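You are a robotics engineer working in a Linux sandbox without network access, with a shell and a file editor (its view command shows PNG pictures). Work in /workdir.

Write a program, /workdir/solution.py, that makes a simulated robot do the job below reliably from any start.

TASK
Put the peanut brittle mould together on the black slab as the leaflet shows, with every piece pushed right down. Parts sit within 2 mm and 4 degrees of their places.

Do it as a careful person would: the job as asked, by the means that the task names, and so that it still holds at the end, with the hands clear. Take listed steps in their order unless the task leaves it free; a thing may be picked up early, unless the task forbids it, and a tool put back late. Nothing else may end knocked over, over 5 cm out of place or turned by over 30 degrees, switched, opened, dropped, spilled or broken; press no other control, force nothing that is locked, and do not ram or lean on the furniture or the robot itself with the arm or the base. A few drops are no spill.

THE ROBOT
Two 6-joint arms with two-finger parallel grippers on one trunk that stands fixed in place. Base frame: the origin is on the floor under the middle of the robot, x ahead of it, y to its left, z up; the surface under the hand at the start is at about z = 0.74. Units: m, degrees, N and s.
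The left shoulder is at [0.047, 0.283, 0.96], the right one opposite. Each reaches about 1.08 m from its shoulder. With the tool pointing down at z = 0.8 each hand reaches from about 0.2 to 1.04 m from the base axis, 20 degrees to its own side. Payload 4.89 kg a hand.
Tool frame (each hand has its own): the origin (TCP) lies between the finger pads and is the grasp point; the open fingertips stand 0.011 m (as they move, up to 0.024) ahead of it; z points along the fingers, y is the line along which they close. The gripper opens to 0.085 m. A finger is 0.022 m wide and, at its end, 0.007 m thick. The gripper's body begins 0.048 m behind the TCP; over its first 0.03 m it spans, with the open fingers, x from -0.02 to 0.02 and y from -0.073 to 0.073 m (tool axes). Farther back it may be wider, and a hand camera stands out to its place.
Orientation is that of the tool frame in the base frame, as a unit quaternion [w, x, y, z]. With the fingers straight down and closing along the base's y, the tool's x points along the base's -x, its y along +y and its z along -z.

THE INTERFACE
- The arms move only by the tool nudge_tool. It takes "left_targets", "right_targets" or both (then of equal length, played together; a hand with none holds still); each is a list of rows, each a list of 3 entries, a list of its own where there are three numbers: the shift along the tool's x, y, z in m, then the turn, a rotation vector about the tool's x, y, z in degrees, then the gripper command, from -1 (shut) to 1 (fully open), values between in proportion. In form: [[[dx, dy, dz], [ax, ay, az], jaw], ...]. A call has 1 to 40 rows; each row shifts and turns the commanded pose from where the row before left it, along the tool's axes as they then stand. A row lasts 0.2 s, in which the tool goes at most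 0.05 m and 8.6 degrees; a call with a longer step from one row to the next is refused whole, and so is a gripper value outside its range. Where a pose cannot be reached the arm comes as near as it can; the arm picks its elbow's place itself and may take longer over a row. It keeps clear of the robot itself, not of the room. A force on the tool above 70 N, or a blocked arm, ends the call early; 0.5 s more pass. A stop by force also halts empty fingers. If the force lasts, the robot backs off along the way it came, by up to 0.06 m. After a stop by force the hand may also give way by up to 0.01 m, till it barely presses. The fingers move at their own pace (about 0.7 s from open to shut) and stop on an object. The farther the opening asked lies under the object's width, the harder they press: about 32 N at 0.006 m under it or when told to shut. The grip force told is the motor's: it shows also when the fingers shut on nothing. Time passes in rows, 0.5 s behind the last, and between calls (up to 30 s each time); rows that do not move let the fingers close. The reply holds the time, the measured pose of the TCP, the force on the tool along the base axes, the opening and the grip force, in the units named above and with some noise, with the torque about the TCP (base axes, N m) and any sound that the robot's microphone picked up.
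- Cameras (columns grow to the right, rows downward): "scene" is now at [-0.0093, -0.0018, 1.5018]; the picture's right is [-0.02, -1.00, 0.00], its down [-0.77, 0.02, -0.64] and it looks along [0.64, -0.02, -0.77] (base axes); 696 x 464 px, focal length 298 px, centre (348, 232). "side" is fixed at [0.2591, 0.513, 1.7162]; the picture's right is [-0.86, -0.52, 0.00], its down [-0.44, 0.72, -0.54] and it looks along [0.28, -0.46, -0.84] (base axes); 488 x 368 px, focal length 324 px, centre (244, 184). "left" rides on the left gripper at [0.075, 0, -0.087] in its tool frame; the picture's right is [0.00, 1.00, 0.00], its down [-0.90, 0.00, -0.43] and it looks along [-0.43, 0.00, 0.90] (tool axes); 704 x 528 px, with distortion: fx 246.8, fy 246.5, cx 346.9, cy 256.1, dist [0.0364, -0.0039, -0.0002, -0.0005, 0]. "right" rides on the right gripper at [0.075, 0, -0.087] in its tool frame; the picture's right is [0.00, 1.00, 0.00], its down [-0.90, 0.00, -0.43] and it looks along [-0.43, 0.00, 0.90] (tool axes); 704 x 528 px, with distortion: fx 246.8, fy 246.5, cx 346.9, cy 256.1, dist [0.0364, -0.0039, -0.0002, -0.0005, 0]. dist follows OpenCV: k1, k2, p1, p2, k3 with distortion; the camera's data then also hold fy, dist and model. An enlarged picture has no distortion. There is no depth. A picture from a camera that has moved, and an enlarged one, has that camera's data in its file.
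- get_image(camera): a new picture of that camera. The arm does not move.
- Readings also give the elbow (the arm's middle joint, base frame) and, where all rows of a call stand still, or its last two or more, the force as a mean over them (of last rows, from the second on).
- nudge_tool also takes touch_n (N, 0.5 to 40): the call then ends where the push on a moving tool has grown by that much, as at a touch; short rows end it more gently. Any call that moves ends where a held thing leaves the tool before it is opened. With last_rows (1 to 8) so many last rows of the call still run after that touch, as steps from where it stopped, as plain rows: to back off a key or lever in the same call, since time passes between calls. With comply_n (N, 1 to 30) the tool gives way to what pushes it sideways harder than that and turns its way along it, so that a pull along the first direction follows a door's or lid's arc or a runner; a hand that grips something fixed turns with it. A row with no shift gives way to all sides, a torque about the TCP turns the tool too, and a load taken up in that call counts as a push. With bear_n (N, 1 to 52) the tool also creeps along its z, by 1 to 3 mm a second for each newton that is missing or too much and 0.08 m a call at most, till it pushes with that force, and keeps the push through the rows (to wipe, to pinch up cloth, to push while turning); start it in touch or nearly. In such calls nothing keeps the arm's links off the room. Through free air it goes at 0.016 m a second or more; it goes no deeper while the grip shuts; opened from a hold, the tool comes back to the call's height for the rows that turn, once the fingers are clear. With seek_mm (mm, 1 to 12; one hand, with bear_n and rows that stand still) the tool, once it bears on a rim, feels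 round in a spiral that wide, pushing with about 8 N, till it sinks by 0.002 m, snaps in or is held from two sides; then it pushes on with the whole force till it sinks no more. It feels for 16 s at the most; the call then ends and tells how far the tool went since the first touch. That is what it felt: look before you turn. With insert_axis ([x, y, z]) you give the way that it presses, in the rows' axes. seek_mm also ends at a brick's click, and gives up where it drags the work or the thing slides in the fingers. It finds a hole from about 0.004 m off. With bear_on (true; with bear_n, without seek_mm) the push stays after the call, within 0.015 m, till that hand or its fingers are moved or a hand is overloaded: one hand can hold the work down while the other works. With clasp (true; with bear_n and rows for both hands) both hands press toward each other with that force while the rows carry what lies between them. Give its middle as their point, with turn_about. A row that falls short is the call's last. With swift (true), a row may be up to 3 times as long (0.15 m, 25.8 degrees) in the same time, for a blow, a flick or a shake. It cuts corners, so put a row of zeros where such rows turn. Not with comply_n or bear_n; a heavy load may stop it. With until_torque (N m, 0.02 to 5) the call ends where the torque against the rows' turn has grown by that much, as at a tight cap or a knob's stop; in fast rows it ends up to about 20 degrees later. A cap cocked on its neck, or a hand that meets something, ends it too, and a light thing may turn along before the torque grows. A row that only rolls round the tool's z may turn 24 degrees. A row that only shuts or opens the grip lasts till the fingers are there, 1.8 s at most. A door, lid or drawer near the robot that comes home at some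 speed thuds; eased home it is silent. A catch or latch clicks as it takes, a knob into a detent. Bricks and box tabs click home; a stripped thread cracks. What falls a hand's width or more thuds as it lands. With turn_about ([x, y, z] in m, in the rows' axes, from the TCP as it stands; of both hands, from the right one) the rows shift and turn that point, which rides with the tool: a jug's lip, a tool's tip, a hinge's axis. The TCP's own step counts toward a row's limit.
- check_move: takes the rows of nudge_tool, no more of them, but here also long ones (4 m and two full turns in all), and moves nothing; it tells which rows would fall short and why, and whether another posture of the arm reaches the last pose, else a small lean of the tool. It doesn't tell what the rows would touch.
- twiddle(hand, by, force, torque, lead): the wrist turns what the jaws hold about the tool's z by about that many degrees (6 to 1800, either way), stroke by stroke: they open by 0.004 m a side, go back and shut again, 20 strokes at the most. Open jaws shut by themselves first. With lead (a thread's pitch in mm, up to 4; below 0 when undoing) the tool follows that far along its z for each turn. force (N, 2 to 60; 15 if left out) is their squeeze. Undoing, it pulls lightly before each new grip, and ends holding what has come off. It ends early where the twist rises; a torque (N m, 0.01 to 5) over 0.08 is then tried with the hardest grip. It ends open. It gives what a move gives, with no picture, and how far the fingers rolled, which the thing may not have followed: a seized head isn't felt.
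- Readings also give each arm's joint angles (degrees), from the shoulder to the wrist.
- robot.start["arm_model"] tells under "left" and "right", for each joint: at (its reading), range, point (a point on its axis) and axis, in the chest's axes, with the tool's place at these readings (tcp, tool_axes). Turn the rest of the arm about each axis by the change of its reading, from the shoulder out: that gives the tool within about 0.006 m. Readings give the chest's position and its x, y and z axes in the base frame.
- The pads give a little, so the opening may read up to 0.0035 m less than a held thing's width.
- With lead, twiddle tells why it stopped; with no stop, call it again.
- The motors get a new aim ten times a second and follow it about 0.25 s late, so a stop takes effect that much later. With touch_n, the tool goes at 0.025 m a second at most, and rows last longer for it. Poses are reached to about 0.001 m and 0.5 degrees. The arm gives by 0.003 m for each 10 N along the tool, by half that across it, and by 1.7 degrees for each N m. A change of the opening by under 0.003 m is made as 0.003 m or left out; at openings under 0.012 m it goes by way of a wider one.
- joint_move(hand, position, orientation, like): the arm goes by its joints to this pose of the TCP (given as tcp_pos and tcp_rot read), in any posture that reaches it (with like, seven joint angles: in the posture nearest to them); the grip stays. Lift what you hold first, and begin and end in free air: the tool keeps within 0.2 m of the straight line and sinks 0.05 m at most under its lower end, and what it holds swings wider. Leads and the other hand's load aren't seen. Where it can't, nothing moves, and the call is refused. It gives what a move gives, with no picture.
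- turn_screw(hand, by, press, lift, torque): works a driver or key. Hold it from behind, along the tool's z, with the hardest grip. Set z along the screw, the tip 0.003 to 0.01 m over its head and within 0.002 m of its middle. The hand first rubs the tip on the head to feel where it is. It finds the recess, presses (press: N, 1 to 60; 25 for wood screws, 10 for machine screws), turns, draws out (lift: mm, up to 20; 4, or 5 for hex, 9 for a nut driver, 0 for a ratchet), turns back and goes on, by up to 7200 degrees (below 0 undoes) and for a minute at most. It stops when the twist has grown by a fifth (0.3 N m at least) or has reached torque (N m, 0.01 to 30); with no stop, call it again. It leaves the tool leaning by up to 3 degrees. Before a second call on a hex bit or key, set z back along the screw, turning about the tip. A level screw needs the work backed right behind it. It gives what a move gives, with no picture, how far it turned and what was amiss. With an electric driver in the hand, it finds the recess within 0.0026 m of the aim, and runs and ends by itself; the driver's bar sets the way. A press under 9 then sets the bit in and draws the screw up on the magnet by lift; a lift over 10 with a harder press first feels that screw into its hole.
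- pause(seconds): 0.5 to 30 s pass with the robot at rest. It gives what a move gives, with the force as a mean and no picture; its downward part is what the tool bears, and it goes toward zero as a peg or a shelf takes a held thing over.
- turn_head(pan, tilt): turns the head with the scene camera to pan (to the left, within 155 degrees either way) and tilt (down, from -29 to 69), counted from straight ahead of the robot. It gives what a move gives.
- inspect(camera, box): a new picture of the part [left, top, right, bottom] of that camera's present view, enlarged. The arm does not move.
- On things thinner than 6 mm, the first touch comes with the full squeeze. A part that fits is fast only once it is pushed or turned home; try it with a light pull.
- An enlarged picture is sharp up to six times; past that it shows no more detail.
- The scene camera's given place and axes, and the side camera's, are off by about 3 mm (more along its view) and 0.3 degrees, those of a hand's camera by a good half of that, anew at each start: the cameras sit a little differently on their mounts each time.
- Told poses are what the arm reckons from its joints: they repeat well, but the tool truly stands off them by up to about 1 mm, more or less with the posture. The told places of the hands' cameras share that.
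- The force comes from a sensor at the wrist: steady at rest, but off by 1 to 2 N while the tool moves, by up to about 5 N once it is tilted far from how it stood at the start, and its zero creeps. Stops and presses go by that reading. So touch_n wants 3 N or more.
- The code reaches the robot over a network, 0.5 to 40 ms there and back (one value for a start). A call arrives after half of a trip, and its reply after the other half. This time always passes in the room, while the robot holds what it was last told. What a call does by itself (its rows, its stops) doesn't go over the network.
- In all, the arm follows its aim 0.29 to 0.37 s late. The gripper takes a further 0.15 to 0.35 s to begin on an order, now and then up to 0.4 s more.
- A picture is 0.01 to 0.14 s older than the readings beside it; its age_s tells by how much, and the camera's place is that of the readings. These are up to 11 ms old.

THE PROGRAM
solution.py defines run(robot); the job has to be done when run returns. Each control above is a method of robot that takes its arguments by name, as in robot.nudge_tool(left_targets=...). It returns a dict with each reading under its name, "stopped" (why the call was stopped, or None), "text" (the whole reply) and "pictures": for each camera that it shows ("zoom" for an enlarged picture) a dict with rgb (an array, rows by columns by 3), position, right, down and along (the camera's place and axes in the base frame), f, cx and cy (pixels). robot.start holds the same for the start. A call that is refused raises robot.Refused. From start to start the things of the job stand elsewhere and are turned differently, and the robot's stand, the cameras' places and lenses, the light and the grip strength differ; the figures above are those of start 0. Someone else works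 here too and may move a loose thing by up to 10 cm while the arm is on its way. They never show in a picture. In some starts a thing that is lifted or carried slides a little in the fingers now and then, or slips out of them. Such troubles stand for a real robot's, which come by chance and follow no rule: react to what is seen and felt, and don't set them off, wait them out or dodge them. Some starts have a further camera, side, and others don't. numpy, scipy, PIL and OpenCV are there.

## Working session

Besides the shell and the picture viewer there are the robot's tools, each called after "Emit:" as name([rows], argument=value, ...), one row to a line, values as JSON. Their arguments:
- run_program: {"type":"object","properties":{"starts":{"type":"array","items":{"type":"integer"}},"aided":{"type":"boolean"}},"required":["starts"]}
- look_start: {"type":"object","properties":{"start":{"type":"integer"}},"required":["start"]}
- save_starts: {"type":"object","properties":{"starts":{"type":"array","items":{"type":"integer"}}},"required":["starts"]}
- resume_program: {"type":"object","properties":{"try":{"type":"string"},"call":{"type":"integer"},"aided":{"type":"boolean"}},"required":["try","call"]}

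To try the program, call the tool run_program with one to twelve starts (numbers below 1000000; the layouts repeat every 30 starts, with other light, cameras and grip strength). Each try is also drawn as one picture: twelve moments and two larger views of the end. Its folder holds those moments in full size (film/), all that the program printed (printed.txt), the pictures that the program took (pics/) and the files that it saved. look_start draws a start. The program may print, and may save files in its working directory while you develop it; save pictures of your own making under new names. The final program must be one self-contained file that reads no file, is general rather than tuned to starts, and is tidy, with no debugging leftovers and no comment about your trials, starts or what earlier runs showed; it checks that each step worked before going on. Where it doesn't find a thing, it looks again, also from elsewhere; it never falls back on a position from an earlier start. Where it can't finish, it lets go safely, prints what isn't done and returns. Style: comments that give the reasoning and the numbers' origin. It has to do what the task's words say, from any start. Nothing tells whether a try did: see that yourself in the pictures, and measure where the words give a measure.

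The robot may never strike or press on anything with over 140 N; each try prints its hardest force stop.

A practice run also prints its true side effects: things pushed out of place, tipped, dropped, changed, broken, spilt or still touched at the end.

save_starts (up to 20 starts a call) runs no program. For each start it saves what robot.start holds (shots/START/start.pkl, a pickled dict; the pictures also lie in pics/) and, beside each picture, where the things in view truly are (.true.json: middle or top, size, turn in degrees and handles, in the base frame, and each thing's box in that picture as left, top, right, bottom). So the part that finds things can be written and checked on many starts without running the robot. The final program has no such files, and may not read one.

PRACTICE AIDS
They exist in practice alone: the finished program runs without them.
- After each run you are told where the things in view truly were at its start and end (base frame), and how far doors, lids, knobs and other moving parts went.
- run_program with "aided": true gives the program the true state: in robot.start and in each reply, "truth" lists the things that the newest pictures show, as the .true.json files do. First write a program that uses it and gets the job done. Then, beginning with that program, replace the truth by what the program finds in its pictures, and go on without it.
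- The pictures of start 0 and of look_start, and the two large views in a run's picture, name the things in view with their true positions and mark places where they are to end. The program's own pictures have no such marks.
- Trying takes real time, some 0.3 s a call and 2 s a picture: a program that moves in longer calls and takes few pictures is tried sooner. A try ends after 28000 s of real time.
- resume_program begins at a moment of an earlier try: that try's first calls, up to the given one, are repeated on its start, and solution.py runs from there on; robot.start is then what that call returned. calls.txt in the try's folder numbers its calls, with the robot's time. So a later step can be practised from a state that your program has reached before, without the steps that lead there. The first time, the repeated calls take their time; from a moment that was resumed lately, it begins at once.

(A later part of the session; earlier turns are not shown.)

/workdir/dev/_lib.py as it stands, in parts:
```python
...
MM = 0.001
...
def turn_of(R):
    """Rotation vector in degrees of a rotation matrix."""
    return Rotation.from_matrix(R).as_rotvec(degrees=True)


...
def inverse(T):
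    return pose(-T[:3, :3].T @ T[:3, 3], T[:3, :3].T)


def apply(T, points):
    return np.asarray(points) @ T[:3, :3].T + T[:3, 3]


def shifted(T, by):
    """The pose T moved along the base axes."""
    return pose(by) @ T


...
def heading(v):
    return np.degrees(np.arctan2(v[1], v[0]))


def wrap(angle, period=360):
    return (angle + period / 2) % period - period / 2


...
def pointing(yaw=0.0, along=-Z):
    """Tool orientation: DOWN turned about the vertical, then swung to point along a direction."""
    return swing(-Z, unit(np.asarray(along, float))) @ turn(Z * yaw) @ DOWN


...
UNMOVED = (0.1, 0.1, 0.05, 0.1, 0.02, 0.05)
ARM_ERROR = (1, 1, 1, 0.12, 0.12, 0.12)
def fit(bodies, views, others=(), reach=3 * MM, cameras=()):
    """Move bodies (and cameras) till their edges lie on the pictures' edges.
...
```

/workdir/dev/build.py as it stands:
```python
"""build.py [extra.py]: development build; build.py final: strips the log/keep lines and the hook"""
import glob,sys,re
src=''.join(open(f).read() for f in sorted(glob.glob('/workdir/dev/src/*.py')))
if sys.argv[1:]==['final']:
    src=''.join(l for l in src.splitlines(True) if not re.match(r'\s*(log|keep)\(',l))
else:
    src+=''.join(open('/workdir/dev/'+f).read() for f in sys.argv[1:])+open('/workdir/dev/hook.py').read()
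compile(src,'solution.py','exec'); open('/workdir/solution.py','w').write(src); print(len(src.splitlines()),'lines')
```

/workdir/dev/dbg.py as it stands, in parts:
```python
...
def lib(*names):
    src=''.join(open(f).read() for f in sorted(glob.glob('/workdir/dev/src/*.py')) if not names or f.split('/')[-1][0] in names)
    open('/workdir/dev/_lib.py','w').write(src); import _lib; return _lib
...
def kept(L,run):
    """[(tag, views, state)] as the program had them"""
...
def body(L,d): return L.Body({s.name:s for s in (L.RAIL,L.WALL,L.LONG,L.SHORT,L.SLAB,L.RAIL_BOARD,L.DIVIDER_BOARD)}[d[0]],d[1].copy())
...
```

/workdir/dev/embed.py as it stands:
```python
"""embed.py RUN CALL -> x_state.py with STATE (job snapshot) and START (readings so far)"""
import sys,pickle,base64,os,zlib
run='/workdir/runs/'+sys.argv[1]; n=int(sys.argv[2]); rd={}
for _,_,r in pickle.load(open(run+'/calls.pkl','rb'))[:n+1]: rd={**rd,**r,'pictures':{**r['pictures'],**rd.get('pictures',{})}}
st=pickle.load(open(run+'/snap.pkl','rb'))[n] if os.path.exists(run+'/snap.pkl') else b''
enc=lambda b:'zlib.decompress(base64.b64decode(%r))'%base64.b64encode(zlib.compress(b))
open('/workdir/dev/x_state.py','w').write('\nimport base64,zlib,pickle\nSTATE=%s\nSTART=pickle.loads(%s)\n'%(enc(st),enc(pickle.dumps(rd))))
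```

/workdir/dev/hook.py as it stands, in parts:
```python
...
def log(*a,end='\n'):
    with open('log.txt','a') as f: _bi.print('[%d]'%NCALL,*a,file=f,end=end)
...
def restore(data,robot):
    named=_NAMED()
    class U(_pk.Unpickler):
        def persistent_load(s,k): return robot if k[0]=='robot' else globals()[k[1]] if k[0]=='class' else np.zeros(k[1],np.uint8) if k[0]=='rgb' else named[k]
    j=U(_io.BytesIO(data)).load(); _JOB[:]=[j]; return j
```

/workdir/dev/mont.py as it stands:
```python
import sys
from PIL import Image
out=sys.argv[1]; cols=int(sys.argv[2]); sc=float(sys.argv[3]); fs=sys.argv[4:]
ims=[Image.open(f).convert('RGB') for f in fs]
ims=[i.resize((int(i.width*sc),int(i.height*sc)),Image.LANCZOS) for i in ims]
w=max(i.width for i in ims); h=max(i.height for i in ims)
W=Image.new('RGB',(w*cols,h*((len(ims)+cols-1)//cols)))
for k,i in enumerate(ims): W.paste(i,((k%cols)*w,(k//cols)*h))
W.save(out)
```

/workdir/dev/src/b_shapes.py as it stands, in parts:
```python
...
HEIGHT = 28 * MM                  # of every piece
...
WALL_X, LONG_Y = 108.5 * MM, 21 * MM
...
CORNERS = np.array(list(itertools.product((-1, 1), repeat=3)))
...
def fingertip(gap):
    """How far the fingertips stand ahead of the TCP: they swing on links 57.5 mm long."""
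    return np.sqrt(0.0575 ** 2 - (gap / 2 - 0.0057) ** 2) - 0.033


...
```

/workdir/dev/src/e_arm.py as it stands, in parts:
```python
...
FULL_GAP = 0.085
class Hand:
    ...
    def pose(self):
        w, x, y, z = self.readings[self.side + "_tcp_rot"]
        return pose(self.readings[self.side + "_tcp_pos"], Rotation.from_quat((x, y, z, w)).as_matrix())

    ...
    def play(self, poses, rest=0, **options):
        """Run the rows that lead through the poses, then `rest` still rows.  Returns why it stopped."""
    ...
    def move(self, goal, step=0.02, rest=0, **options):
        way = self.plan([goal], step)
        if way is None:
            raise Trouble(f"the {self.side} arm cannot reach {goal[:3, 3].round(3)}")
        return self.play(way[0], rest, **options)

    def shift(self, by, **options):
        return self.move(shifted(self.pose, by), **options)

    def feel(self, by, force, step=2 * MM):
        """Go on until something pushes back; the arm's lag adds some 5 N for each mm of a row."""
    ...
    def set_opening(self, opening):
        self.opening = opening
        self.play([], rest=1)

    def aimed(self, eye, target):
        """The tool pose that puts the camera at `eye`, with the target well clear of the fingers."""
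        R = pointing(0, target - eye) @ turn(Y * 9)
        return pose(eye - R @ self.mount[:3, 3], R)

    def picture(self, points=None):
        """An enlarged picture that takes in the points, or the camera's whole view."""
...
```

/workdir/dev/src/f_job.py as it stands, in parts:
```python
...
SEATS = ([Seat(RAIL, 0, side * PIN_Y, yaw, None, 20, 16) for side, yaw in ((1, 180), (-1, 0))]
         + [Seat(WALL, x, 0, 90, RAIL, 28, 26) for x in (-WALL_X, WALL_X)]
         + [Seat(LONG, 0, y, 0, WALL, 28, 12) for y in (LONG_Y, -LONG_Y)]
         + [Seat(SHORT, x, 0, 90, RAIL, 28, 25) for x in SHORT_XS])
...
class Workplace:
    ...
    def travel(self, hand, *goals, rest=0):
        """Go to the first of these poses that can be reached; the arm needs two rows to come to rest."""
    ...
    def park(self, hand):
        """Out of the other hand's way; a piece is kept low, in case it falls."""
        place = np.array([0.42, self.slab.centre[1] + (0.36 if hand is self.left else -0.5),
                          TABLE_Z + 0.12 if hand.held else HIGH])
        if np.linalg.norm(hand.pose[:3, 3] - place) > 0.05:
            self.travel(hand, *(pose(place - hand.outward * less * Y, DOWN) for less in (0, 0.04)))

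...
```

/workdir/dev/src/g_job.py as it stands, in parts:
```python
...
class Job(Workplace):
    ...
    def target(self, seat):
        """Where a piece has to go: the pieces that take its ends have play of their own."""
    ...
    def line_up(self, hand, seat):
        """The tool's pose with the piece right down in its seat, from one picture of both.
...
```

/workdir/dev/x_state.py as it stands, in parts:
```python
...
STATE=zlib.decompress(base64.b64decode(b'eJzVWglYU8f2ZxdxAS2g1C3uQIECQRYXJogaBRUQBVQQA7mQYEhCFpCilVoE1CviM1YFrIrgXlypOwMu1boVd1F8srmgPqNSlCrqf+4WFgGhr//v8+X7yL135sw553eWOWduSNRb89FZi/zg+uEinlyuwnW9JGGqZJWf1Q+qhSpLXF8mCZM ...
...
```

Emit:
resume_program(try="016_start0", call=181)

```text
start 0: the program ran to its end; ended at 1011 s after 317 calls; force stops 0; side effects: none; picture: runs/018_start0/film.png
truly, at the start (base frame, m): stone slab middle [0.603, 0.045, 0.759], turned -88.0 degrees; grooved rail middle [0.663, 0.458, 0.76], turned -18.0 degrees; grooved rail middle [0.651, 0.349, 0.764], turned 179.0 degrees; long divider middle [0.649, 0.301, 0.764], turned -1.0 degrees; long divider middle [0.648, 0.257, 0.764], turned -1.0 degrees; end wall middle [0.637, -0.372, 0.764], turned -8.0 degrees; end wall middle [0.588, -0.479, 0.759], turned 44.0 degrees; short divider middle [0.664, -0.177, 0.764], turned -8.0 degrees; short divider middle [0.659, -0.216, 0.764], turned -8.0 degrees; short divider middle [0.653, -0.255, 0.764], turned -8.0 degrees; short divider middle [0.648, -0.293, 0.764], turned -8.0 degrees; short divider middle [0.642, -0.332, 0.764], turned -8.0 degrees; divider board middle [0.647, -0.296, 0.75], turned -98.0 degrees; rail board middle [0.65, 0.331, 0.75], turned -91.0 degrees; leaflet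 middle [0.918, 0.047, 0.873], turned -89.0 degrees
truly, at the end (base frame, m): stone slab middle [0.604, 0.045, 0.759], turned -88.0 degrees; grooved rail middle [0.531, 0.042, 0.773], turned 92.0 degrees; grooved rail middle [0.677, 0.048, 0.772], turned -88.0 degrees; long divider middle [0.584, 0.044, 0.772], turned -88.0 degrees; long divider middle [0.625, 0.046, 0.772], turned -88.0 degrees; end wall middle [0.6, 0.153, 0.772], turned 2.0 degrees; end wall middle [0.609, -0.063, 0.772], turned 2.0 degrees; short divider middle [0.602, 0.115, 0.772], turned 2.0 degrees; short divider middle [0.603, 0.08, 0.772], turned 2.0 degrees; short divider middle [0.604, 0.045, 0.772], turned 2.0 degrees; short divider middle [0.606, 0.01, 0.772], turned 2.0 degrees; short divider middle [0.607, -0.025, 0.772], turned 3.0 degrees; napkin middle [0.406, -0.679, 0.755], its own corners [[0.432, -0.654, 0.74], [0.476, -0.714, 0.759], [0.418, -0.81, 0.741], [0.295, -0.589, 0.741]], 38% lying open; rail board middle [0.65, 0.328, 0.75], turned -91.0 degrees; divider board middle [0.648, -0.294, 0.75], turned -98.0 degrees
None
```

```bash
cd /workdir; cat runs/018_start0/log.txt | cut -c1-210
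```

```text
[2]    line up: arm [ 0.26 -1.34 -0.91] [-0.12  0.08 -0.04] met 0.7
[2]       in hand [0.01 0.94 0.63] [-0.    0.07 -0.  ] [0.71 0.51]
[5]    down to 12.5 [-0.1  0.4  0.3] [0.27 0.03] [0.33 0.23 0.23] [0.11, -0.04, 0.02]
[9]    down to 6.9 [-3.2  1.1 -1.2] [0.29 0.63] [0.73 0.32 0.23] [-0.09, -0.03, 0.01]
[10]    on to 1.1 [-3.3  1.7  0.2] [0.43 0.74]
[14]    pressed: proud -0.36 [-0.2  0.4  2.2]
[17]    pressed: proud -0.22 [0.3 0.6 1.4]
[20] mould [0.91 0.86] r(0.9 1.0|0.75) r(0.9 1.3|0.80) e(0.6 0.3|0.75) e(0.8 0.2|0.61) l(1.4 0.1|0.65)
[20] choose left long divider  [650.9 298.6 763.3] yaw   -1.51 pitch -0.10 roll  -5.26 cost 23.0 hold [ 0.  0. 19.] [ 0.  0. -1.] 0.019
[22]    measure [22] long divider  [649.9 300.4 764. ] yaw   -2.23 pitch  1.34 roll  -5.57 moved [-1.   1.8  0.8] [0.44 0.44 0.62]
[24]    measure [24] long divider  [649.9 299.4 764.3] yaw   -1.37 pitch  1.33 roll  -5.93 moved [-0.  -1.1  0.1] [0.77 0.6  0.95]
[27]    shut 0.0031 [-0.6  1.6  0.3] [-0.0001  0.0003  0.0194]
[30]    line up: arm [-0.34 -0.92 -0.77] [-0.06  0.17  0.06] met 0.71
[30]       in hand [-0.01  0.77 -0.7 ] [ 0.   -0.02 -0.06] [0.77 0.22]
[34]    down to 6.7 [-0.5 -2.   2.8] [0.02 0.19] [-0.17  0.31  0.23] [0.02, 0.0, 0.03]
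[35]    on to 0.4 [-0.1  0.5 -0.4] [-0.08  0.6 ]
[39]    pressed: proud -0.4 [-1.   0.8  1.1]
[42]    pressed: proud -0.22 [0.  0.2 2.7]
[45] mould [0.91 0.88] r(0.8 1.1|0.77) r(0.9 1.5|0.81) e(0.6 0.4|0.77) e(0.5 0.3|0.69) l(0.9 0.2|0.68) l(1.0 0.1|0.81)
[45] choose right short divider [ 664.2 -177.9  763.2] yaw   -8.07 pitch  0.39 roll   0.42 cost 22.7 hold [ 0.  0. 19.] [ 0.  0. -1.] 0.019
[48]    measure [48] short divider [ 664.5 -177.6  763.4] yaw   -8.06 pitch  0.21 roll   0.42 moved [0.3 0.4 0.3] [0.83 0.18 0.95]
[50]    measure [50] short divider [ 664.5 -177.3  763.5] yaw   -8.11 pitch  0.19 roll   0.21 moved [-0.1  0.3  0.1] [0.78 0.5  0.95]
[53]    shut 0.0029 [-0.1 -0.5  0.9] [0.0002 0.0001 0.0179]
[56]    line up: arm [-1.1  -0.5  -0.45] [-0.09 -0.01  0.15] met 0.56
[56]       in hand [-0.45 -0.09  0.3 ] [0.   0.02 0.18] [0.66 0.75]
[59]    down to 22.1 [0.  0.3 1.5] [0.12 0.24] [ 0.26 -0.38  0.12] [0.07, -0.04, 0.03]
[61]    on to -0.4 [-0.1  3.   0.5] [0.05 0.37]
[65]    pressed: proud -0.16 [-0.5 -0.3  3.3]
[68]    pressed: proud -0.07 [-0.6  0.   2. ]
[71] mould [0.86 0.86] r(1.1 1.3|0.69) r(0.9 1.7|0.76) e(0.5 0.6|0.71) e(0.8 0.3|0.73) l(0.8 0.2|0.55) l(1.4 0.2|0.70) s(0.7 0.1|0.60)
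[71] choose right short divider [ 658.8 -216.3  763.7] yaw   -8.00 pitch  0.17 roll   1.58 cost 23.0 hold [ 0.  0. 19.] [ 0.  0. -1.] 0.019
[73]    measure [73] short divider [ 658.8 -216.1  764.2] yaw   -8.00 pitch -0.04 roll   1.57 moved [-0.   0.2  0.5] [0.8  0.26 0.95]
[75]    measure [75] short divider [ 658.8 -215.5  764.2] yaw   -7.93 pitch -0.07 roll   1.79 moved [-0.1  0.6  0. ] [0.76 0.54 0.95]
[78]    shut 0.0029 [-0.2  0.1  0.3] [ 0.0001 -0.0002  0.0179]
[81]    line up: arm [-0.17 -0.48 -0.66] [-0.06  0.02  0.08] met 0.58
[81]       in hand [-0.3   0.14  0.43] [0.   0.01 0.16] [0.69 0.75]
[84]    down to 19.8 [-0.9 -0.1  1.2] [0.25 0.9 ] [-0.4  -0.21 -0.11] [0.02, -0.12, 0.02]
[85]    on to 1.1 [-0.9 -0.1  0.9] [0.02 0.91]
[89]    pressed: proud -0.11 [0.1 0.2 1.6]
[92]    pressed: proud -0.17 [-0.2  1.   1.5]
[95] mould [0.87 0.85] r(1.1 1.4|0.70) r(0.9 1.8|0.76) e(0.5 0.7|0.72) e(1.0 0.5|0.73) l(0.8 0.3|0.54) l(1.9 0.3|0.68) s(0.9 0.2|0.61) s(0.7 0.2|0.62)
[95] TROUBLE the mould is not as it should be
[99] slab slab          [604.4  43.7 749. ] yaw  -87.73 pitch  0.00 roll  -0.00 [0.79 0.61]
[105] mould [0.82 0.83] r(0.9 1.8|0.65) r(0.9 2.2|0.67) e(0.8 1.4|0.67) e(1.0 3.4|0.63) l(0.7 1.2|0.48) l(1.4 1.3|0.58) s(0.7 2.2|0.57) s(0.6 3.5|0.56)
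[107]    pressed: proud 0.72 [-0.5 -0.2  0.6]
[110]    pressed: proud 0.87 [-0.4  0.1  1.2]
[113]    pressed: proud -0.27 [ 0.4 -0.2  1.3]
[116]    pressed: proud -0.25 [-0.8  0.1  1.6]
[119]    pressed: proud -0.31 [-0.3 -0.1  3.3]
[122]    pressed: proud -0.53 [-1.   0.1  3.3]
[125]    pressed: proud -0.53 [0.1 0.2 2.5]
[128]    pressed: proud -0.42 [-0.3  0.1  2.4]
[129] choose right short divider [ 653.4 -255.2  764. ] yaw   -7.94 pitch  0.19 roll   0.19 cost 23.4 hold [ 0.  0. 19.] [ 0.  0. -1.] 0.019
[131]    measure [131] short divider [ 653.4 -253.8  764.2] yaw   -8.02 pitch -0.13 roll   0.17 moved [-0.2  1.4  0.1] [0.82 0.25 0.95]
[133]    measure [133] short divider [ 653.5 -253.6  764.2] yaw   -8.02 pitch -0.14 roll   0.33 moved [0.1 0.3 0. ] [0.79 0.64 0.95]
[136]    shut 0.0029 [0.2 0.1 0.4] [ 0.0001 -0.0004  0.0193]
[139]    line up: arm [-0.53  0.74 -1.04] [-0.21 -0.05  0.05] met 0.54
[139]       in hand [-0.57  0.17 -0.13] [ 0.   -0.02  0.09] [0.59 0.61]
[142]    down to 26.4 [-0.8 -0.3 -0.2] [-0.44  0.43] [ 0.27 -0.53  0.08] [0.05, -0.15, -0.01]
[145]    down to 26.7 [-0.7  0.   0.2] [-0.46  1.02] [ 0.26 -0.07 -0.15] [-0.03, -0.14, 0.06]
[148]    down to 26.3 [0.3 3.1 0.4] [-0.2  -0.36] [-0.2  -0.19  0.08] [0.15, -0.05, 0.0]
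[152]    down to 27.7 [-0.4  2.9  0.4] [ 1.12 -1.22] [ 0.14  0.16 -0.72] [0.12, -0.1, 0.18]
[155]    down to 27.2 [ 0.6 -0.1 -0.3] [4.68 0.02] [ 0.13  0.5  -0.38] [0.03, 0.06, 0.01]
[157]    hemmed in (-2.5, 0) [-0.53 -0.29]
[158]    down to 22.6 [-0.9  0.2  0.8] [-0.21  0.55] [ 0.26 -0.18 -0.38] [0.0, -0.11, -0.04]
[159]    on to 0.7 [0.3 0.7 0.6] [-0.06  0.33]
[163]    pressed: proud -0.43 [-0.9 -0.1  3.4]
[166]    pressed: proud -0.74 [ 0.4 -0.2  2.3]
[169] mould [0.88 0.84] r(0.9 1.9|0.69) r(0.6 0.5|0.71) e(1.0 1.4|0.73) e(0.8 0.1|0.73) l(0.6 1.2|0.54) l(1.5 1.3|0.66) s(0.6 0.1|0.61) s(0.4 0.1|0.64) s(0.4 0.1|0.49)
[169] TROUBLE the mould is not as it should be
[173] slab slab          [604.   43.7 749. ] yaw  -87.74 pitch  0.00 roll  -0.00 [0.8  0.63]
[179] mould [0.86 0.81] r(0.8 1.4|0.61) r(0.9 2.3|0.59) e(1.2 2.5|0.68) e(0.9 2.5|0.71) l(0.4 2.6|0.52) l(0.9 1.5|0.58) s(0.5 3.5|0.55) s(0.6 2.0|0.60) s(0.8 2.0|0.62)
[181]    pressed: proud 0.68 [-0.1  0.3  0.9]
[184]    pressed: proud 0.7 [-0.3  0.1  1. ]
[187]    pressed: proud -0.19 [-0.2  0.1  1.2]
[190]    pressed: proud 0.03 [-0.1  0.   1.1]
[193]    pressed: proud -0.29 [-0.5 -0.2  1.8]
[196]    pressed: proud -0.51 [-0.2 -0.2  1. ]
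[199]    pressed: proud -0.29 [-0.1 -0.1  1.7]
[202]    pressed: proud -0.27 [-0.1 -0.1  1.8]
[205]    pressed: proud -0.47 [-0.4 -0.4  2.3]
[208]    pressed: proud -0.29 [-0.3 -0.3  2.5]
[211]    pressed: proud -0.5 [-0.6 -0.1  3.1]
[214]    pressed: proud -0.57 [0.  0.1 2. ]
[217]    pressed: proud -0.78 [-0.5 -0.5  2.7]
[220]    pressed: proud -0.7 [ 0.1 -1.2  2. ]
[221] choose right short divider [ 647.9 -293.6  764.3] yaw   -8.07 pitch  1.25 roll   0.97 cost 23.8 hold [ 0.  0. 19.] [ 0.  0. -1.] 0.019
[223]    measure [223] short divider [ 648.2 -291.9  763.7] yaw   -8.01 pitch  0.62 roll   0.62 moved [ 0.1  1.7 -0.7] [0.84 0.46 0.95]
[225]    measure [225] short divider [ 648.1 -291.6  763.6] yaw   -7.97 pitch  0.52 roll   0.82 moved [-0.1  0.2 -0.1] [0.78 0.57 0.95]
[228]    shut 0.0029 [ 0.1 -0.3  0.4] [ 0.     -0.0006  0.019 ]
[231]    line up: arm [ 0.11  0.34 -0.48] [-0.02  0.03 -0.01] met 0.53
[231]       in hand [-0.58  0.09  0.44] [0.   0.03 0.16] [0.7  0.71]
[234]    down to 18.7 [-0.7  0.1  4.6] [0.47 0.43] [0.32 0.33 0.21] [0.04, -0.05, 0.1]
[235]    on to 2.9 [ 0.7 -0.2  0.5] [0.83 0.35]
[239]    pressed: proud -0.48 [-0.7 -0.6  2.8]
[242]    pressed: proud -0.5 [-0.4 -0.1  1.8]
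[245] mould [0.87 0.84] r(1.0 1.6|0.69) r(0.6 0.5|0.71) e(0.4 0.1|0.67) e(0.8 0.1|0.68) l(0.9 0.1|0.54) l(1.8 1.5|0.63) s(0.8 0.1|0.57) s(0.4 0.1|0.65) s(0.2 0.1|0.47) s(0.4 0.1|0.70)
[245] choose right short divider [ 642.5 -332.3  764.4] yaw   -8.01 pitch -0.06 roll   0.06 cost 24.2 hold [ 0.  0. 19.] [ 0.  0. -1.] 0.019
[247]    measure [247] short divider [ 642.5 -330.1  764.5] yaw   -8.01 pitch -0.42 roll  -0.41 moved [-0.2  2.2  0.1] [0.85 0.48 0.95]
[249]    measure [249] short divider [ 642.8 -329.9  764.6] yaw   -7.96 pitch -0.41 roll  -0.06 moved [0.2 0.3 0.1] [0.82 0.74 0.95]
[252]    shut 0.0029 [-0.2 -0.2  0.3] [ 0.0008 -0.0001  0.0175]
[255]    line up: arm [ 0.34  0.51 -0.64] [-0.07  0.09  0.07] met 0.55
[255]       in hand [-0.18  0.25  0.42] [ 0.   -0.01  0.15] [0.66 0.65]
[259]    down to 20.2 [-0.6 -0.1 -0.9] [0.38 0.14] [ 0.27 -0.14 -0.07] [0.08, -0.16, -0.02]
[260]    on to 1.8 [-0.4 -0.2 -0.8] [0.09 0.15]
[264]    pressed: proud -0.32 [-1.  -0.6  3.1]
[267]    pressed: proud -0.76 [-0.4 -0.2  3.2]
[270] mould [0.87 0.85] r(1.2 1.6|0.70) r(0.8 0.8|0.75) e(0.5 0.2|0.70) e(0.9 0.2|0.71) l(1.0 0.2|0.56) l(1.8 1.6|0.62) s(0.7 0.2|0.60) s(0.5 0.2|0.64) s(0.4 0.2|0.48) s(0.5 0.2|0.70) s(0.4 0.1|0.73)
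[272] slab slab          [604.3  44.1 749. ] yaw  -87.73 pitch  0.00 roll  -0.00 [0.79 0.63]
[278] mould [0.87 0.81] r(1.0 1.7|0.64) r(1.1 2.4|0.65) e(0.9 1.5|0.67) e(1.0 3.0|0.63) l(0.9 2.3|0.50) l(1.3 1.4|0.54) s(0.6 3.2|0.56) s(0.7 2.2|0.53) s(0.6 1.6|0.61) s(0.5 1.5|0.56) s(0.8 2.9|0.65)
[280]    pressed: proud 0.88 [-0.3 -0.6  0.3]
[283]    pressed: proud 0.83 [ 0.  -0.3  1.3]
[286]    pressed: proud -0.41 [-1.  -0.3  0.9]
[289]    pressed: proud -0.1 [-0.4 -0.9  0.4]
[292]    pressed: proud -0.4 [ 0.1 -0.2  1.2]
[295]    pressed: proud -0.36 [-0.7 -0.6  3. ]
[298]    pressed: proud -0.36 [-0.6 -0.7  2.9]
[301]    pressed: proud -0.58 [-0.4 -0.3  3.1]
[304]    pressed: proud -0.48 [-0.8 -0.8  3.5]
[307]    pressed: proud -0.27 [-0.2 -0.6  2.4]
[310]    pressed: proud -0.49 [-0.1 -0.7  2.2]
[313]    pressed: proud -0.5 [-0.4 -0.8  3. ]
[317] real 1052 cpu 15 sim 1011.4
```

View /workdir/runs/018_start0/film.png

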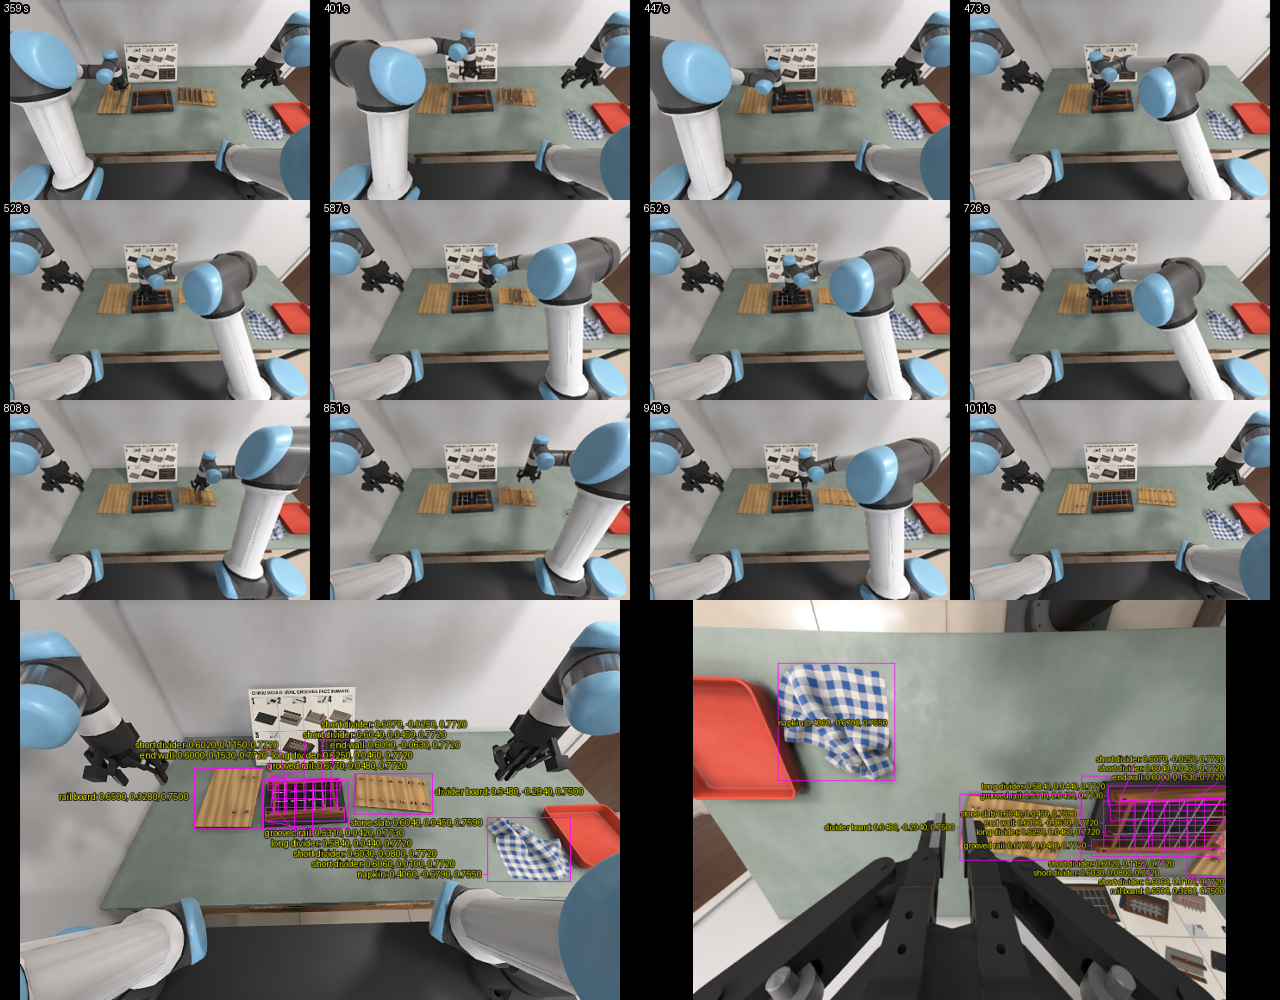

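```bash
cd /workdir/dev; cat > x_probe.py <<'E'

def run(robot):
    job=restore(STATE,robot); job.readings.update(robot.start); h=job.right
    job.park(job.left)
    def truth():
        r=robot.get_image(camera='scene')
        for t in r['truth']:
            if 'rail' in t['name'] and 'board' not in t['name'] or 'wall' in t['name'] or 'slab' in t['name']: log(t)
    truth()
    seat=SEATS[1]; place=job.slab.T@seat.T
    for s in (1,-1):
        c=apply(place,(s*0.125,0,-0.005)); 
        h.opening=FULL_GAP
        job.travel(h,h.aimed(c+(-0.13,0,0.10),c),rest=2); h.picture(c+CORNERS*0.025)
    for s in (SEATS[1],SEATS[0]):
      place=job.slab.T@s.T
      for along,y,force in ((0.06,-10,5),(0.06,10,5),(0.106,3.5,30),(-0.106,3.5,30),(0.06,-10,5),(0.06,10,5)):
        tip=apply(place,(along,y*MM,HEIGHT/2+fingertip(0)))
        above=pose(tip+0.012*Z,pointing(wrap(heading(place[:3,0]),180)))
        h.opening=0; job.travel(h,above); 
        h.feel(-0.03*Z,force,1.5*MM); log(along,y,force,round((h.pose[2,3]-tip[2])/MM,2),h.force); h.shift(0.02*Z)
    job.park(h); truth()
E
python3 build.py x_state.py x_probe.py
```

```text
1708 lines
```

Emit:
resume_program(try="016_start0", call=181, aided=true)

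```text
start 0: the program ran to its end; ended at 451 s after 44 calls; force stops 0; side effects: mould long b is still touched; picture: runs/019_start0/film.png
truly, at the start (base frame, m): stone slab middle [0.603, 0.045, 0.759], turned -88.0 degrees; grooved rail middle [0.663, 0.458, 0.76], turned -18.0 degrees; grooved rail middle [0.651, 0.349, 0.764], turned 179.0 degrees; long divider middle [0.649, 0.301, 0.764], turned -1.0 degrees; long divider middle [0.648, 0.257, 0.764], turned -1.0 degrees; end wall middle [0.637, -0.372, 0.764], turned -8.0 degrees; end wall middle [0.588, -0.479, 0.759], turned 44.0 degrees; short divider middle [0.664, -0.177, 0.764], turned -8.0 degrees; short divider middle [0.659, -0.216, 0.764], turned -8.0 degrees; short divider middle [0.653, -0.255, 0.764], turned -8.0 degrees; short divider middle [0.648, -0.293, 0.764], turned -8.0 degrees; short divider middle [0.642, -0.332, 0.764], turned -8.0 degrees; divider board middle [0.647, -0.296, 0.75], turned -98.0 degrees; rail board middle [0.65, 0.331, 0.75], turned -91.0 degrees; leaflet middle [0.918, 0.047, 0.873], turned -89.0 degrees
truly, at the end (base frame, m): stone slab middle [0.604, 0.045, 0.759], turned -88.0 degrees; grooved rail middle [0.531, 0.042, 0.773], turned 92.0 degrees; grooved rail middle [0.677, 0.048, 0.772], turned -88.0 degrees; long divider middle [0.649, 0.301, 0.764], turned -1.0 degrees; long divider middle [0.43, 0.404, 0.837], turned 0.0 degrees; end wall middle [0.6, 0.153, 0.772], turned 2.0 degrees; end wall middle [0.609, -0.063, 0.772], turned 2.0 degrees; short divider middle [0.664, -0.177, 0.764], turned -8.0 degrees; short divider middle [0.659, -0.216, 0.764], turned -8.0 degrees; short divider middle [0.653, -0.254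, 0.764], turned -8.0 degrees; short divider middle [0.648, -0.293, 0.764], turned -8.0 degrees; short divider middle [0.642, -0.332, 0.764], turned -8.0 degrees; rail board middle [0.65, 0.331, 0.75], turned -91.0 degrees; napkin middle [0.406, -0.679, 0.755], its own corners [[0.432, -0.654, 0.74], [0.476, -0.714, 0.759], [0.418, -0.81, 0.741], [0.295, -0.589, 0.741]], 38% lying open; divider board middle [0.647, -0.296, 0.75], turned -98.0 degrees
```

```bash
cd /workdir/dev; cat ../runs/019_start0/log.txt | cut -c1-420; python3 mont.py ../pics/m0.png 2 1 $(ls ../runs/019_start0/pics/*zoom*.png | tail -2)
```

```text
[2] {'name': 'stone slab', 'centre': [0.604, 0.045, 0.759], 'size': [0.3, 0.2, 0.038], 'yaw': -88.0, 'tilt': 0, 'foot_top_z': [0.74, 0.778]}
[2] {'name': 'grooved rail', 'centre': [0.531, 0.042, 0.773], 'size': [0.276, 0.022, 0.028], 'yaw': 92.0, 'tilt': 4, 'foot_top_z': [0.758, 0.787]}
[2] {'name': 'grooved rail', 'centre': [0.677, 0.048, 0.772], 'size': [0.276, 0.022, 0.028], 'yaw': -88.0, 'tilt': 0, 'foot_top_z': [0.758, 0.786]}
[2] {'name': 'end wall', 'centre': [0.6, 0.153, 0.772], 'size': [0.137, 0.01, 0.028], 'yaw': 2.0, 'tilt': 0, 'foot_top_z': [0.758, 0.787]}
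[2] {'name': 'end wall', 'centre': [0.609, -0.063, 0.772], 'size': [0.137, 0.01, 0.028], 'yaw': 2.0, 'tilt': 0, 'foot_top_z': [0.758, 0.786]}
[8] 0.06 -10 5 0.69 [-0.1  0.3  1.4]
[11] 0.06 10 5 0.01 [0.4 0.2 1.8]
[14] 0.106 3.5 30 0.19 [0.4 0.  1.9]
[17] -0.106 3.5 30 0.66 [-0.6 -0.8  3.4]
[20] 0.06 -10 5 0.39 [-0.3  0.3  1.4]
[23] 0.06 10 5 0.31 [ 0.4 -0.2  1.2]
[26] 0.06 -10 5 0.19 [0.  0.5 1. ]
[29] 0.06 10 5 0.07 [-0.5  0.1  0.7]
[32] 0.106 3.5 30 0.2 [-0.4 -0.2  4. ]
[35] -0.106 3.5 30 0.02 [ 1.2 -0.4  3.4]
[38] 0.06 -10 5 0.19 [ 0.3 -0.4  0.8]
[41] 0.06 10 5 -0.03 [0.  0.  0.7]
[44] {'name': 'stone slab', 'centre': [0.604, 0.045, 0.759], 'size': [0.3, 0.2, 0.038], 'yaw': -88.0, 'tilt': 0, 'foot_top_z': [0.74, 0.778]}
[44] {'name': 'grooved rail', 'centre': [0.531, 0.042, 0.773], 'size': [0.276, 0.022, 0.028], 'yaw': 92.0, 'tilt': 4, 'foot_top_z': [0.758, 0.787]}
[44] {'name': 'grooved rail', 'centre': [0.677, 0.048, 0.772], 'size': [0.276, 0.022, 0.028], 'yaw': -88.0, 'tilt': 0, 'foot_top_z': [0.758, 0.786]}
[44] {'name': 'end wall', 'centre': [0.6, 0.153, 0.772], 'size': [0.137, 0.01, 0.028], 'yaw': 2.0, 'tilt': 0, 'foot_top_z': [0.758, 0.787]}
[44] {'name': 'end wall', 'centre': [0.609, -0.063, 0.772], 'size': [0.137, 0.01, 0.028], 'yaw': 2.0, 'tilt': 0, 'foot_top_z': [0.758, 0.786]}
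[44] real 194 cpu 1 sim 451.4
```

View /workdir/pics/m0.png

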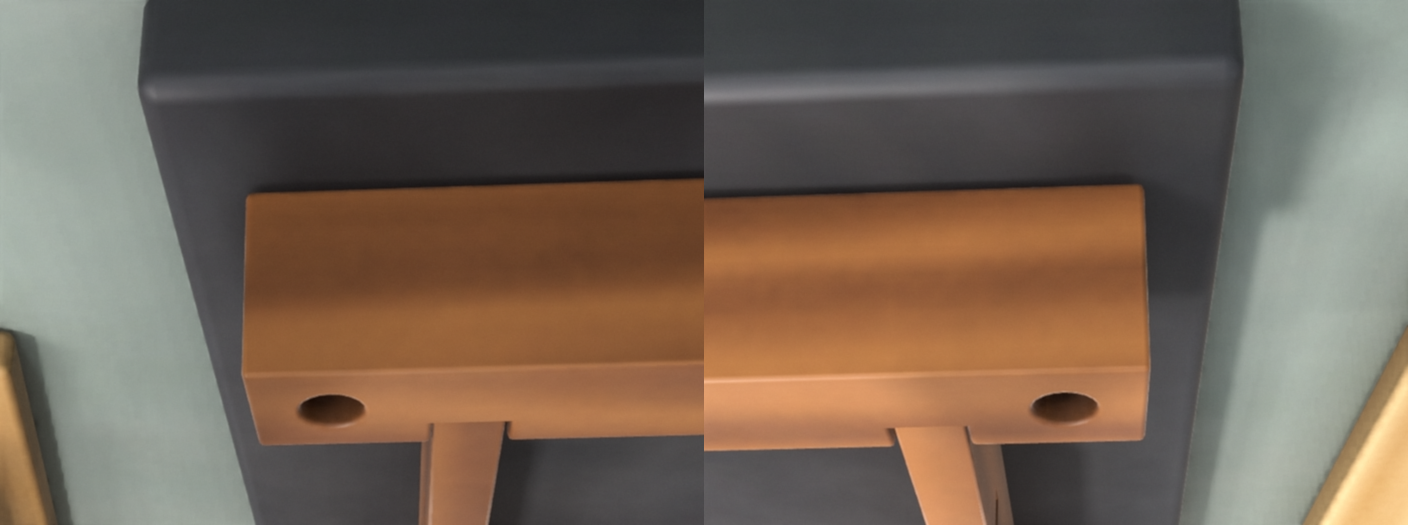

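```bash
cd /workdir/dev; cat > t14.py <<'E'
from dbg import *; L=lib(); from _lib import *
run='/workdir/runs/'+sys.argv[1]
for tag,make,st,call in kept(L,run):
    if tag=='mould' and call<int(sys.argv[2]):
        vs=make(); slab=body(L,st['slab']); seated={k:body(L,d) for k,d in st['seated'].items()}
        for k,b in seated.items(): b.T=slab.T@SEATS[k].T
        allb=[slab,*seated.values()]
        fit([(slab,UNMOVED)]+[(b,(0.7,1,0.3,3 if k<2 else 0.3,0.05,0.3)) for k,b in seated.items()],vs,allb,3*MM,[(v,ARM_ERROR) for v in vs])
        out=[]
        for k,b in seated.items():
            if k<4:
                r=inverse(slab.T@SEATS[k].T)@b.T; out.append('%d %s %s'%(k,(r[:3,3]/MM).round(1),turn_of(r[:3,:3]).round(1)))
        print(call,len(vs),' | '.join(out))
E
python3 t14.py 016_start0 210; python3 t14.py 011_start12 100
```

```text
64 1 0 [ 0.2 -0.3  0.5] [-1. -0.  0.]
88 1 0 [ 0.2 -0.2  0.6] [-1.1 -0.   0. ] | 1 [-0.2 -0.2  0.4] [ 0.3  0.  -0. ]
123 1 0 [ 0.1 -0.8  0.6] [-1. -0. -0.] | 1 [ 0.1 -0.   0.9] [-3.  0. -0.] | 2 [0.7 0.5 0.2] [ 0.1 -0.   0.1]
149 1 0 [ 0.1 -0.8  0.6] [-1. -0. -0.] | 1 [ 0.1 -0.1  0.8] [-2.8  0.  -0. ] | 2 [0.6 0.5 0.2] [ 0.1 -0.1  0.1] | 3 [ 0.8 -0.3 -0. ] [-0.3 -0.   0. ]
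206 1 0 [-3.6 -0.4  0.2] [-4.5  0.  -0.4] | 1 [-2.7 -0.5 -0.1] [ 1.6  0.  -0.2] | 2 [ 0.  0. -0.] [ 0.  0. -0.] | 3 [ 0.   2.7 -0.1] [ 0.  0. -0.]
44 1 0 [ 0.1 -0.4  0.6] [-0.8 -0.  -0.2]
66 1 0 [ 0.1 -0.3  0.6] [-1.  -0.  -0.2] | 1 [0.  0.1 0.4] [ 0.5  0.  -0. ]
```

```bash
cd /workdir/dev; cat > x_probe.py <<'E'

def run(robot):
    job=restore(STATE,robot); job.readings.update(robot.start); h=job.right
    job.park(job.left)
    def truth(tag):
        r=robot.get_image(camera='side' if 0 else 'scene')
        log(tag,*['%s %s t%s %s |'%(t['name'][:4],t['centre'],t['tilt'],t['foot_top_z']) for t in r['truth'] if t['name'] in('grooved rail','end wall')])
    def rest():
        h.play([],rest=3); return np.array(h.readings['right_mean force'])
    place=job.slab.T@SEATS[1].T
    R=pointing(wrap(heading(place[:3,0]),180))
    for along in (0.0,0.106,-0.106):
        tip=apply(place,(along,-14*MM,HEIGHT/2+fingertip(0)))
        h.opening=0; job.travel(h,pose(tip+0.012*Z,R)); h.feel(-0.02*Z,3,MM); log('touch',round((h.pose[2,3]-tip[2])/MM,2))
        for d in (2,3,5):
            h.shift(-d*MM*Z); log('   ',rest(),round((h.pose[2,3]-tip[2])/MM,2))
        truth('pressed'); h.shift(0.03*Z); truth('released')
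    # push the top outward from inside
    tip=apply(place,(0,22*MM,HEIGHT/2+fingertip(0)-6*MM))
    job.travel(h,pose(tip+0.03*Z,R)); h.shift(-0.03*Z,step=0.005)
    out=-place[:3,1]; h.feel(out*0.012,3,MM); log('side touch',(apply(inverse(place),h.pose[:3,3])/MM).round(2))
    for d in (1,1):
        h.shift(d*MM*out); log('   ',rest(),(apply(inverse(place),h.pose[:3,3])/MM).round(2))
    truth('pushed'); h.shift(-out*0.008); truth('released'); h.shift(0.05*Z)
    # close-ups of the wall's ends from above
    h.opening=FULL_GAP
    for y in (-0.068,0.068):
        c=apply(job.slab.T,(-WALL_X,y,0.037))
        job.travel(h,h.aimed(c+(0,0,0.135),c),rest=2); h.picture(c+CORNERS*(0.014,0.014,0))
E
python3 build.py x_state.py x_probe.py
```

```text
1715 lines
```

Emit:
resume_program(try="016_start0", call=181, aided=true)

```text
start 0: the program ran to its end; ended at 427 s after 49 calls; force stops 0; side effects: mould long b is still touched; picture: runs/020_start0/film.png
truly, at the start (base frame, m): stone slab middle [0.603, 0.045, 0.759], turned -88.0 degrees; grooved rail middle [0.663, 0.458, 0.76], turned -18.0 degrees; grooved rail middle [0.651, 0.349, 0.764], turned 179.0 degrees; long divider middle [0.649, 0.301, 0.764], turned -1.0 degrees; long divider middle [0.648, 0.257, 0.764], turned -1.0 degrees; end wall middle [0.637, -0.372, 0.764], turned -8.0 degrees; end wall middle [0.588, -0.479, 0.759], turned 44.0 degrees; short divider middle [0.664, -0.177, 0.764], turned -8.0 degrees; short divider middle [0.659, -0.216, 0.764], turned -8.0 degrees; short divider middle [0.653, -0.255, 0.764], turned -8.0 degrees; short divider middle [0.648, -0.293, 0.764], turned -8.0 degrees; short divider middle [0.642, -0.332, 0.764], turned -8.0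 degrees; divider board middle [0.647, -0.296, 0.75], turned -98.0 degrees; rail board middle [0.65, 0.331, 0.75], turned -91.0 degrees; leaflet middle [0.918, 0.047, 0.873], turned -89.0 degrees
truly, at the end (base frame, m): stone slab middle [0.604, 0.045, 0.759], turned -88.0 degrees; grooved rail middle [0.531, 0.042, 0.773], turned 92.0 degrees; grooved rail middle [0.677, 0.048, 0.772], turned -88.0 degrees; long divider middle [0.649, 0.301, 0.764], turned -1.0 degrees; long divider middle [0.43, 0.404, 0.839], turned 0.0 degrees; end wall middle [0.6, 0.153, 0.772], turned 2.0 degrees; end wall middle [0.609, -0.063, 0.772], turned 2.0 degrees; short divider middle [0.664, -0.177, 0.764], turned -8.0 degrees; short divider middle [0.659, -0.216, 0.764], turned -8.0 degrees; short divider middle [0.653, -0.254, 0.764], turned -8.0 degrees; short divider middle [0.648, -0.293, 0.764], turned -8.0 degrees; short divider middle [0.642, -0.332, 0.764], turned -8.0 degrees; rail board middle [0.65, 0.331, 0.75], turned -91.0 degrees; leaflet middle [0.918, 0.047, 0.873], turned -89.0 degrees
```

```bash
cd /workdir/dev; cat ../runs/020_start0/log.txt | cut -c1-420; python3 mont.py ../pics/m0.png 2 1 $(ls ../runs/020_start0/pics/*zoom*.png | tail -2)
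```

```text
[3] touch 0.61
[5]     [-1.94 -0.27  5.11] 0.21
[7]     [-4.94 -1.09 10.57] -0.39
[9]     [-10.34  -3.88  21.19] -1.09
[10] pressed groo [0.53, 0.042, 0.772] t0 [0.758, 0.786] | groo [0.677, 0.048, 0.772] t0 [0.758, 0.786] | end  [0.599, 0.153, 0.777] t4 [0.758, 0.795] | end  [0.608, -0.063, 0.776] t4 [0.758, 0.795] |
[12] released groo [0.531, 0.042, 0.772] t2 [0.758, 0.787] | groo [0.677, 0.048, 0.772] t0 [0.758, 0.786] | end  [0.6, 0.153, 0.775] t2 [0.758, 0.791] | end  [0.609, -0.063, 0.774] t2 [0.758, 0.791] |
[14] touch -0.03
[16]     [-1.88 -0.7   4.71] -0.43
[18]     [-5.24 -1.22 10.67] -1.03
[20]     [-9.62 -2.77 20.37] -2.73
[21] pressed groo [0.531, 0.042, 0.772] t0 [0.758, 0.786] | groo [0.677, 0.048, 0.772] t0 [0.758, 0.786] | end  [0.599, 0.153, 0.777] t4 [0.758, 0.795] | end  [0.608, -0.063, 0.776] t4 [0.758, 0.795] |
[23] released groo [0.531, 0.042, 0.772] t1 [0.758, 0.786] | groo [0.677, 0.048, 0.772] t0 [0.758, 0.786] | end  [0.6, 0.153, 0.776] t3 [0.758, 0.793] | end  [0.609, -0.063, 0.775] t3 [0.758, 0.793] |
[25] touch -0.45
[27]     [-1.86 -0.04  4.15] -0.95
[29]     [-4.67 -1.69  9.67] -1.25
[31]     [-7.64 -2.14 11.77] -5.45
[32] pressed groo [0.531, 0.042, 0.772] t1 [0.758, 0.786] | groo [0.677, 0.048, 0.772] t0 [0.758, 0.786] | end  [0.6, 0.153, 0.775] t3 [0.758, 0.793] | end  [0.608, -0.063, 0.775] t3 [0.758, 0.792] |
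[34] released groo [0.531, 0.042, 0.773] t4 [0.758, 0.787] | groo [0.677, 0.048, 0.772] t0 [0.758, 0.786] | end  [0.6, 0.153, 0.773] t0 [0.758, 0.787] | end  [0.609, -0.063, 0.772] t0 [0.758, 0.786] |
[37] side touch [ 0.1  14.64 32.55]
[39]     [ 2.64 -0.03  0.  ] [ 0.09 14.34 32.65]
[41]     [ 5.24  0.08 -0.59] [ 0.08 14.14 32.65]
[42] pushed groo [0.53, 0.042, 0.772] t0 [0.758, 0.786] | groo [0.677, 0.048, 0.772] t0 [0.758, 0.786] | end  [0.599, 0.153, 0.777] t4 [0.758, 0.796] | end  [0.608, -0.063, 0.777] t4 [0.758, 0.795] |
[44] released groo [0.531, 0.042, 0.773] t4 [0.758, 0.787] | groo [0.677, 0.048, 0.772] t0 [0.758, 0.786] | end  [0.6, 0.153, 0.772] t0 [0.758, 0.787] | end  [0.609, -0.063, 0.772] t0 [0.758, 0.786] |
[49] real 180 cpu 1 sim 426.6
```

View /workdir/pics/m0.png

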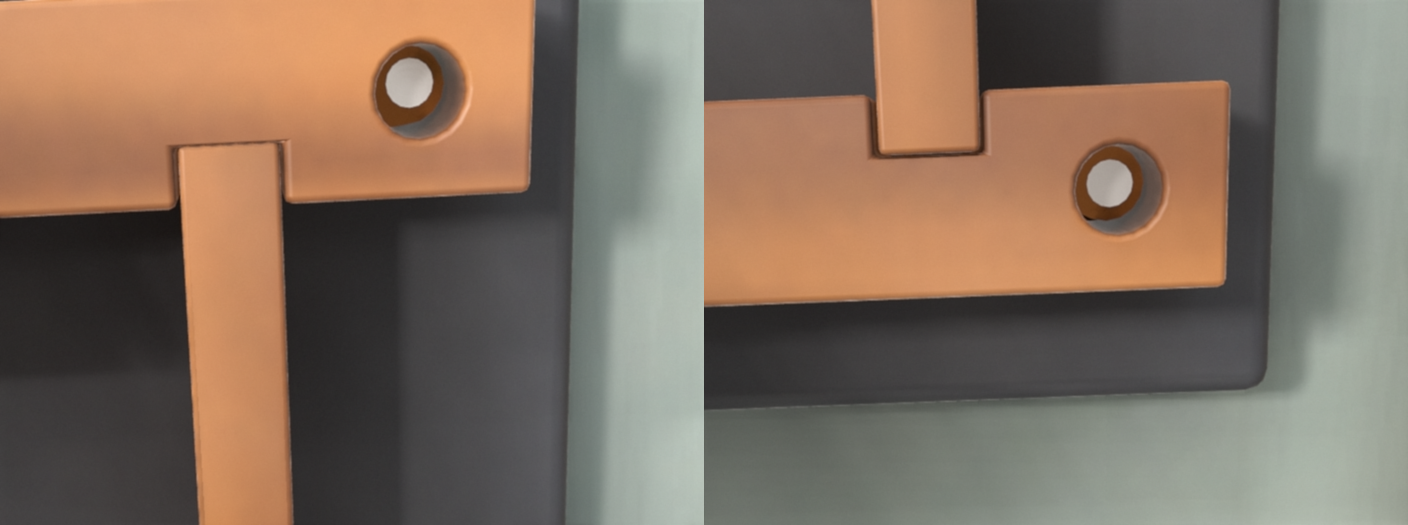

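```bash
cd /workdir/dev; python3 embed.py 016_start0 98; cat > x_probe.py <<'E'

def run(robot):
    job=restore(STATE,robot); job.readings.update(robot.start); h=job.right; seat=SEATS[2]
    def truth(tag):
        r=robot.get_image(camera='scene')
        log(tag,*['%s %s t%s %s |'%(t['name'][:4],t['centre'],t['tilt'],t['foot_top_z']) for t in r['truth'] if t['name'] in('grooved rail','end wall') and abs(t['centre'][1]-0.05)<0.2])
    def rest(p=[]):
        h.play(p,rest=3); return np.array(h.readings['right_mean force']),np.array(h.readings['right_torque'])
    piece=h.held; down=job.line_up(h,seat)
    for _ in range(2): h.move(shifted(down,Z*0.030),step=4*MM,rest=1)
    for k in range(15):
        f=rest([shifted(h.pose,-2*MM*Z)]); 
        truth('%s %s %s'%(((inverse(down)@h.pose)[:3,3]/MM).round(1),*f))
    h.feel(-8*MM*Z,13,MM); truth('bottom')
    h.held=None; job.seated[seat]=piece; piece.T=job.target(seat); h.set_opening(0.024); truth('released'); h.shift(0.04*Z)
    for side in (-1,1):
        place=job.slab.T
        tip=apply(place,(-WALL_X,side*(0.079-0.0425),0.037+fingertip(FULL_GAP)))
        R=pointing(wrap(heading(place[:3,0]),180)); h.opening=FULL_GAP
        job.travel(h,pose(tip+0.012*Z,R),rest=2); h.feel(-0.02*Z,3,MM); log('touch',round((h.pose[2,3]-tip[2])/MM,2))
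        for d in (3,3,3,3,3):
            h.shift(-d*MM*Z); f=rest(); truth('%s %s %s'%(((h.pose[:3,3]-tip)/MM).round(1),*f))
        h.shift(0.04*Z); truth('released')
E
python3 build.py x_state.py x_probe.py
```

```text
1709 lines
```

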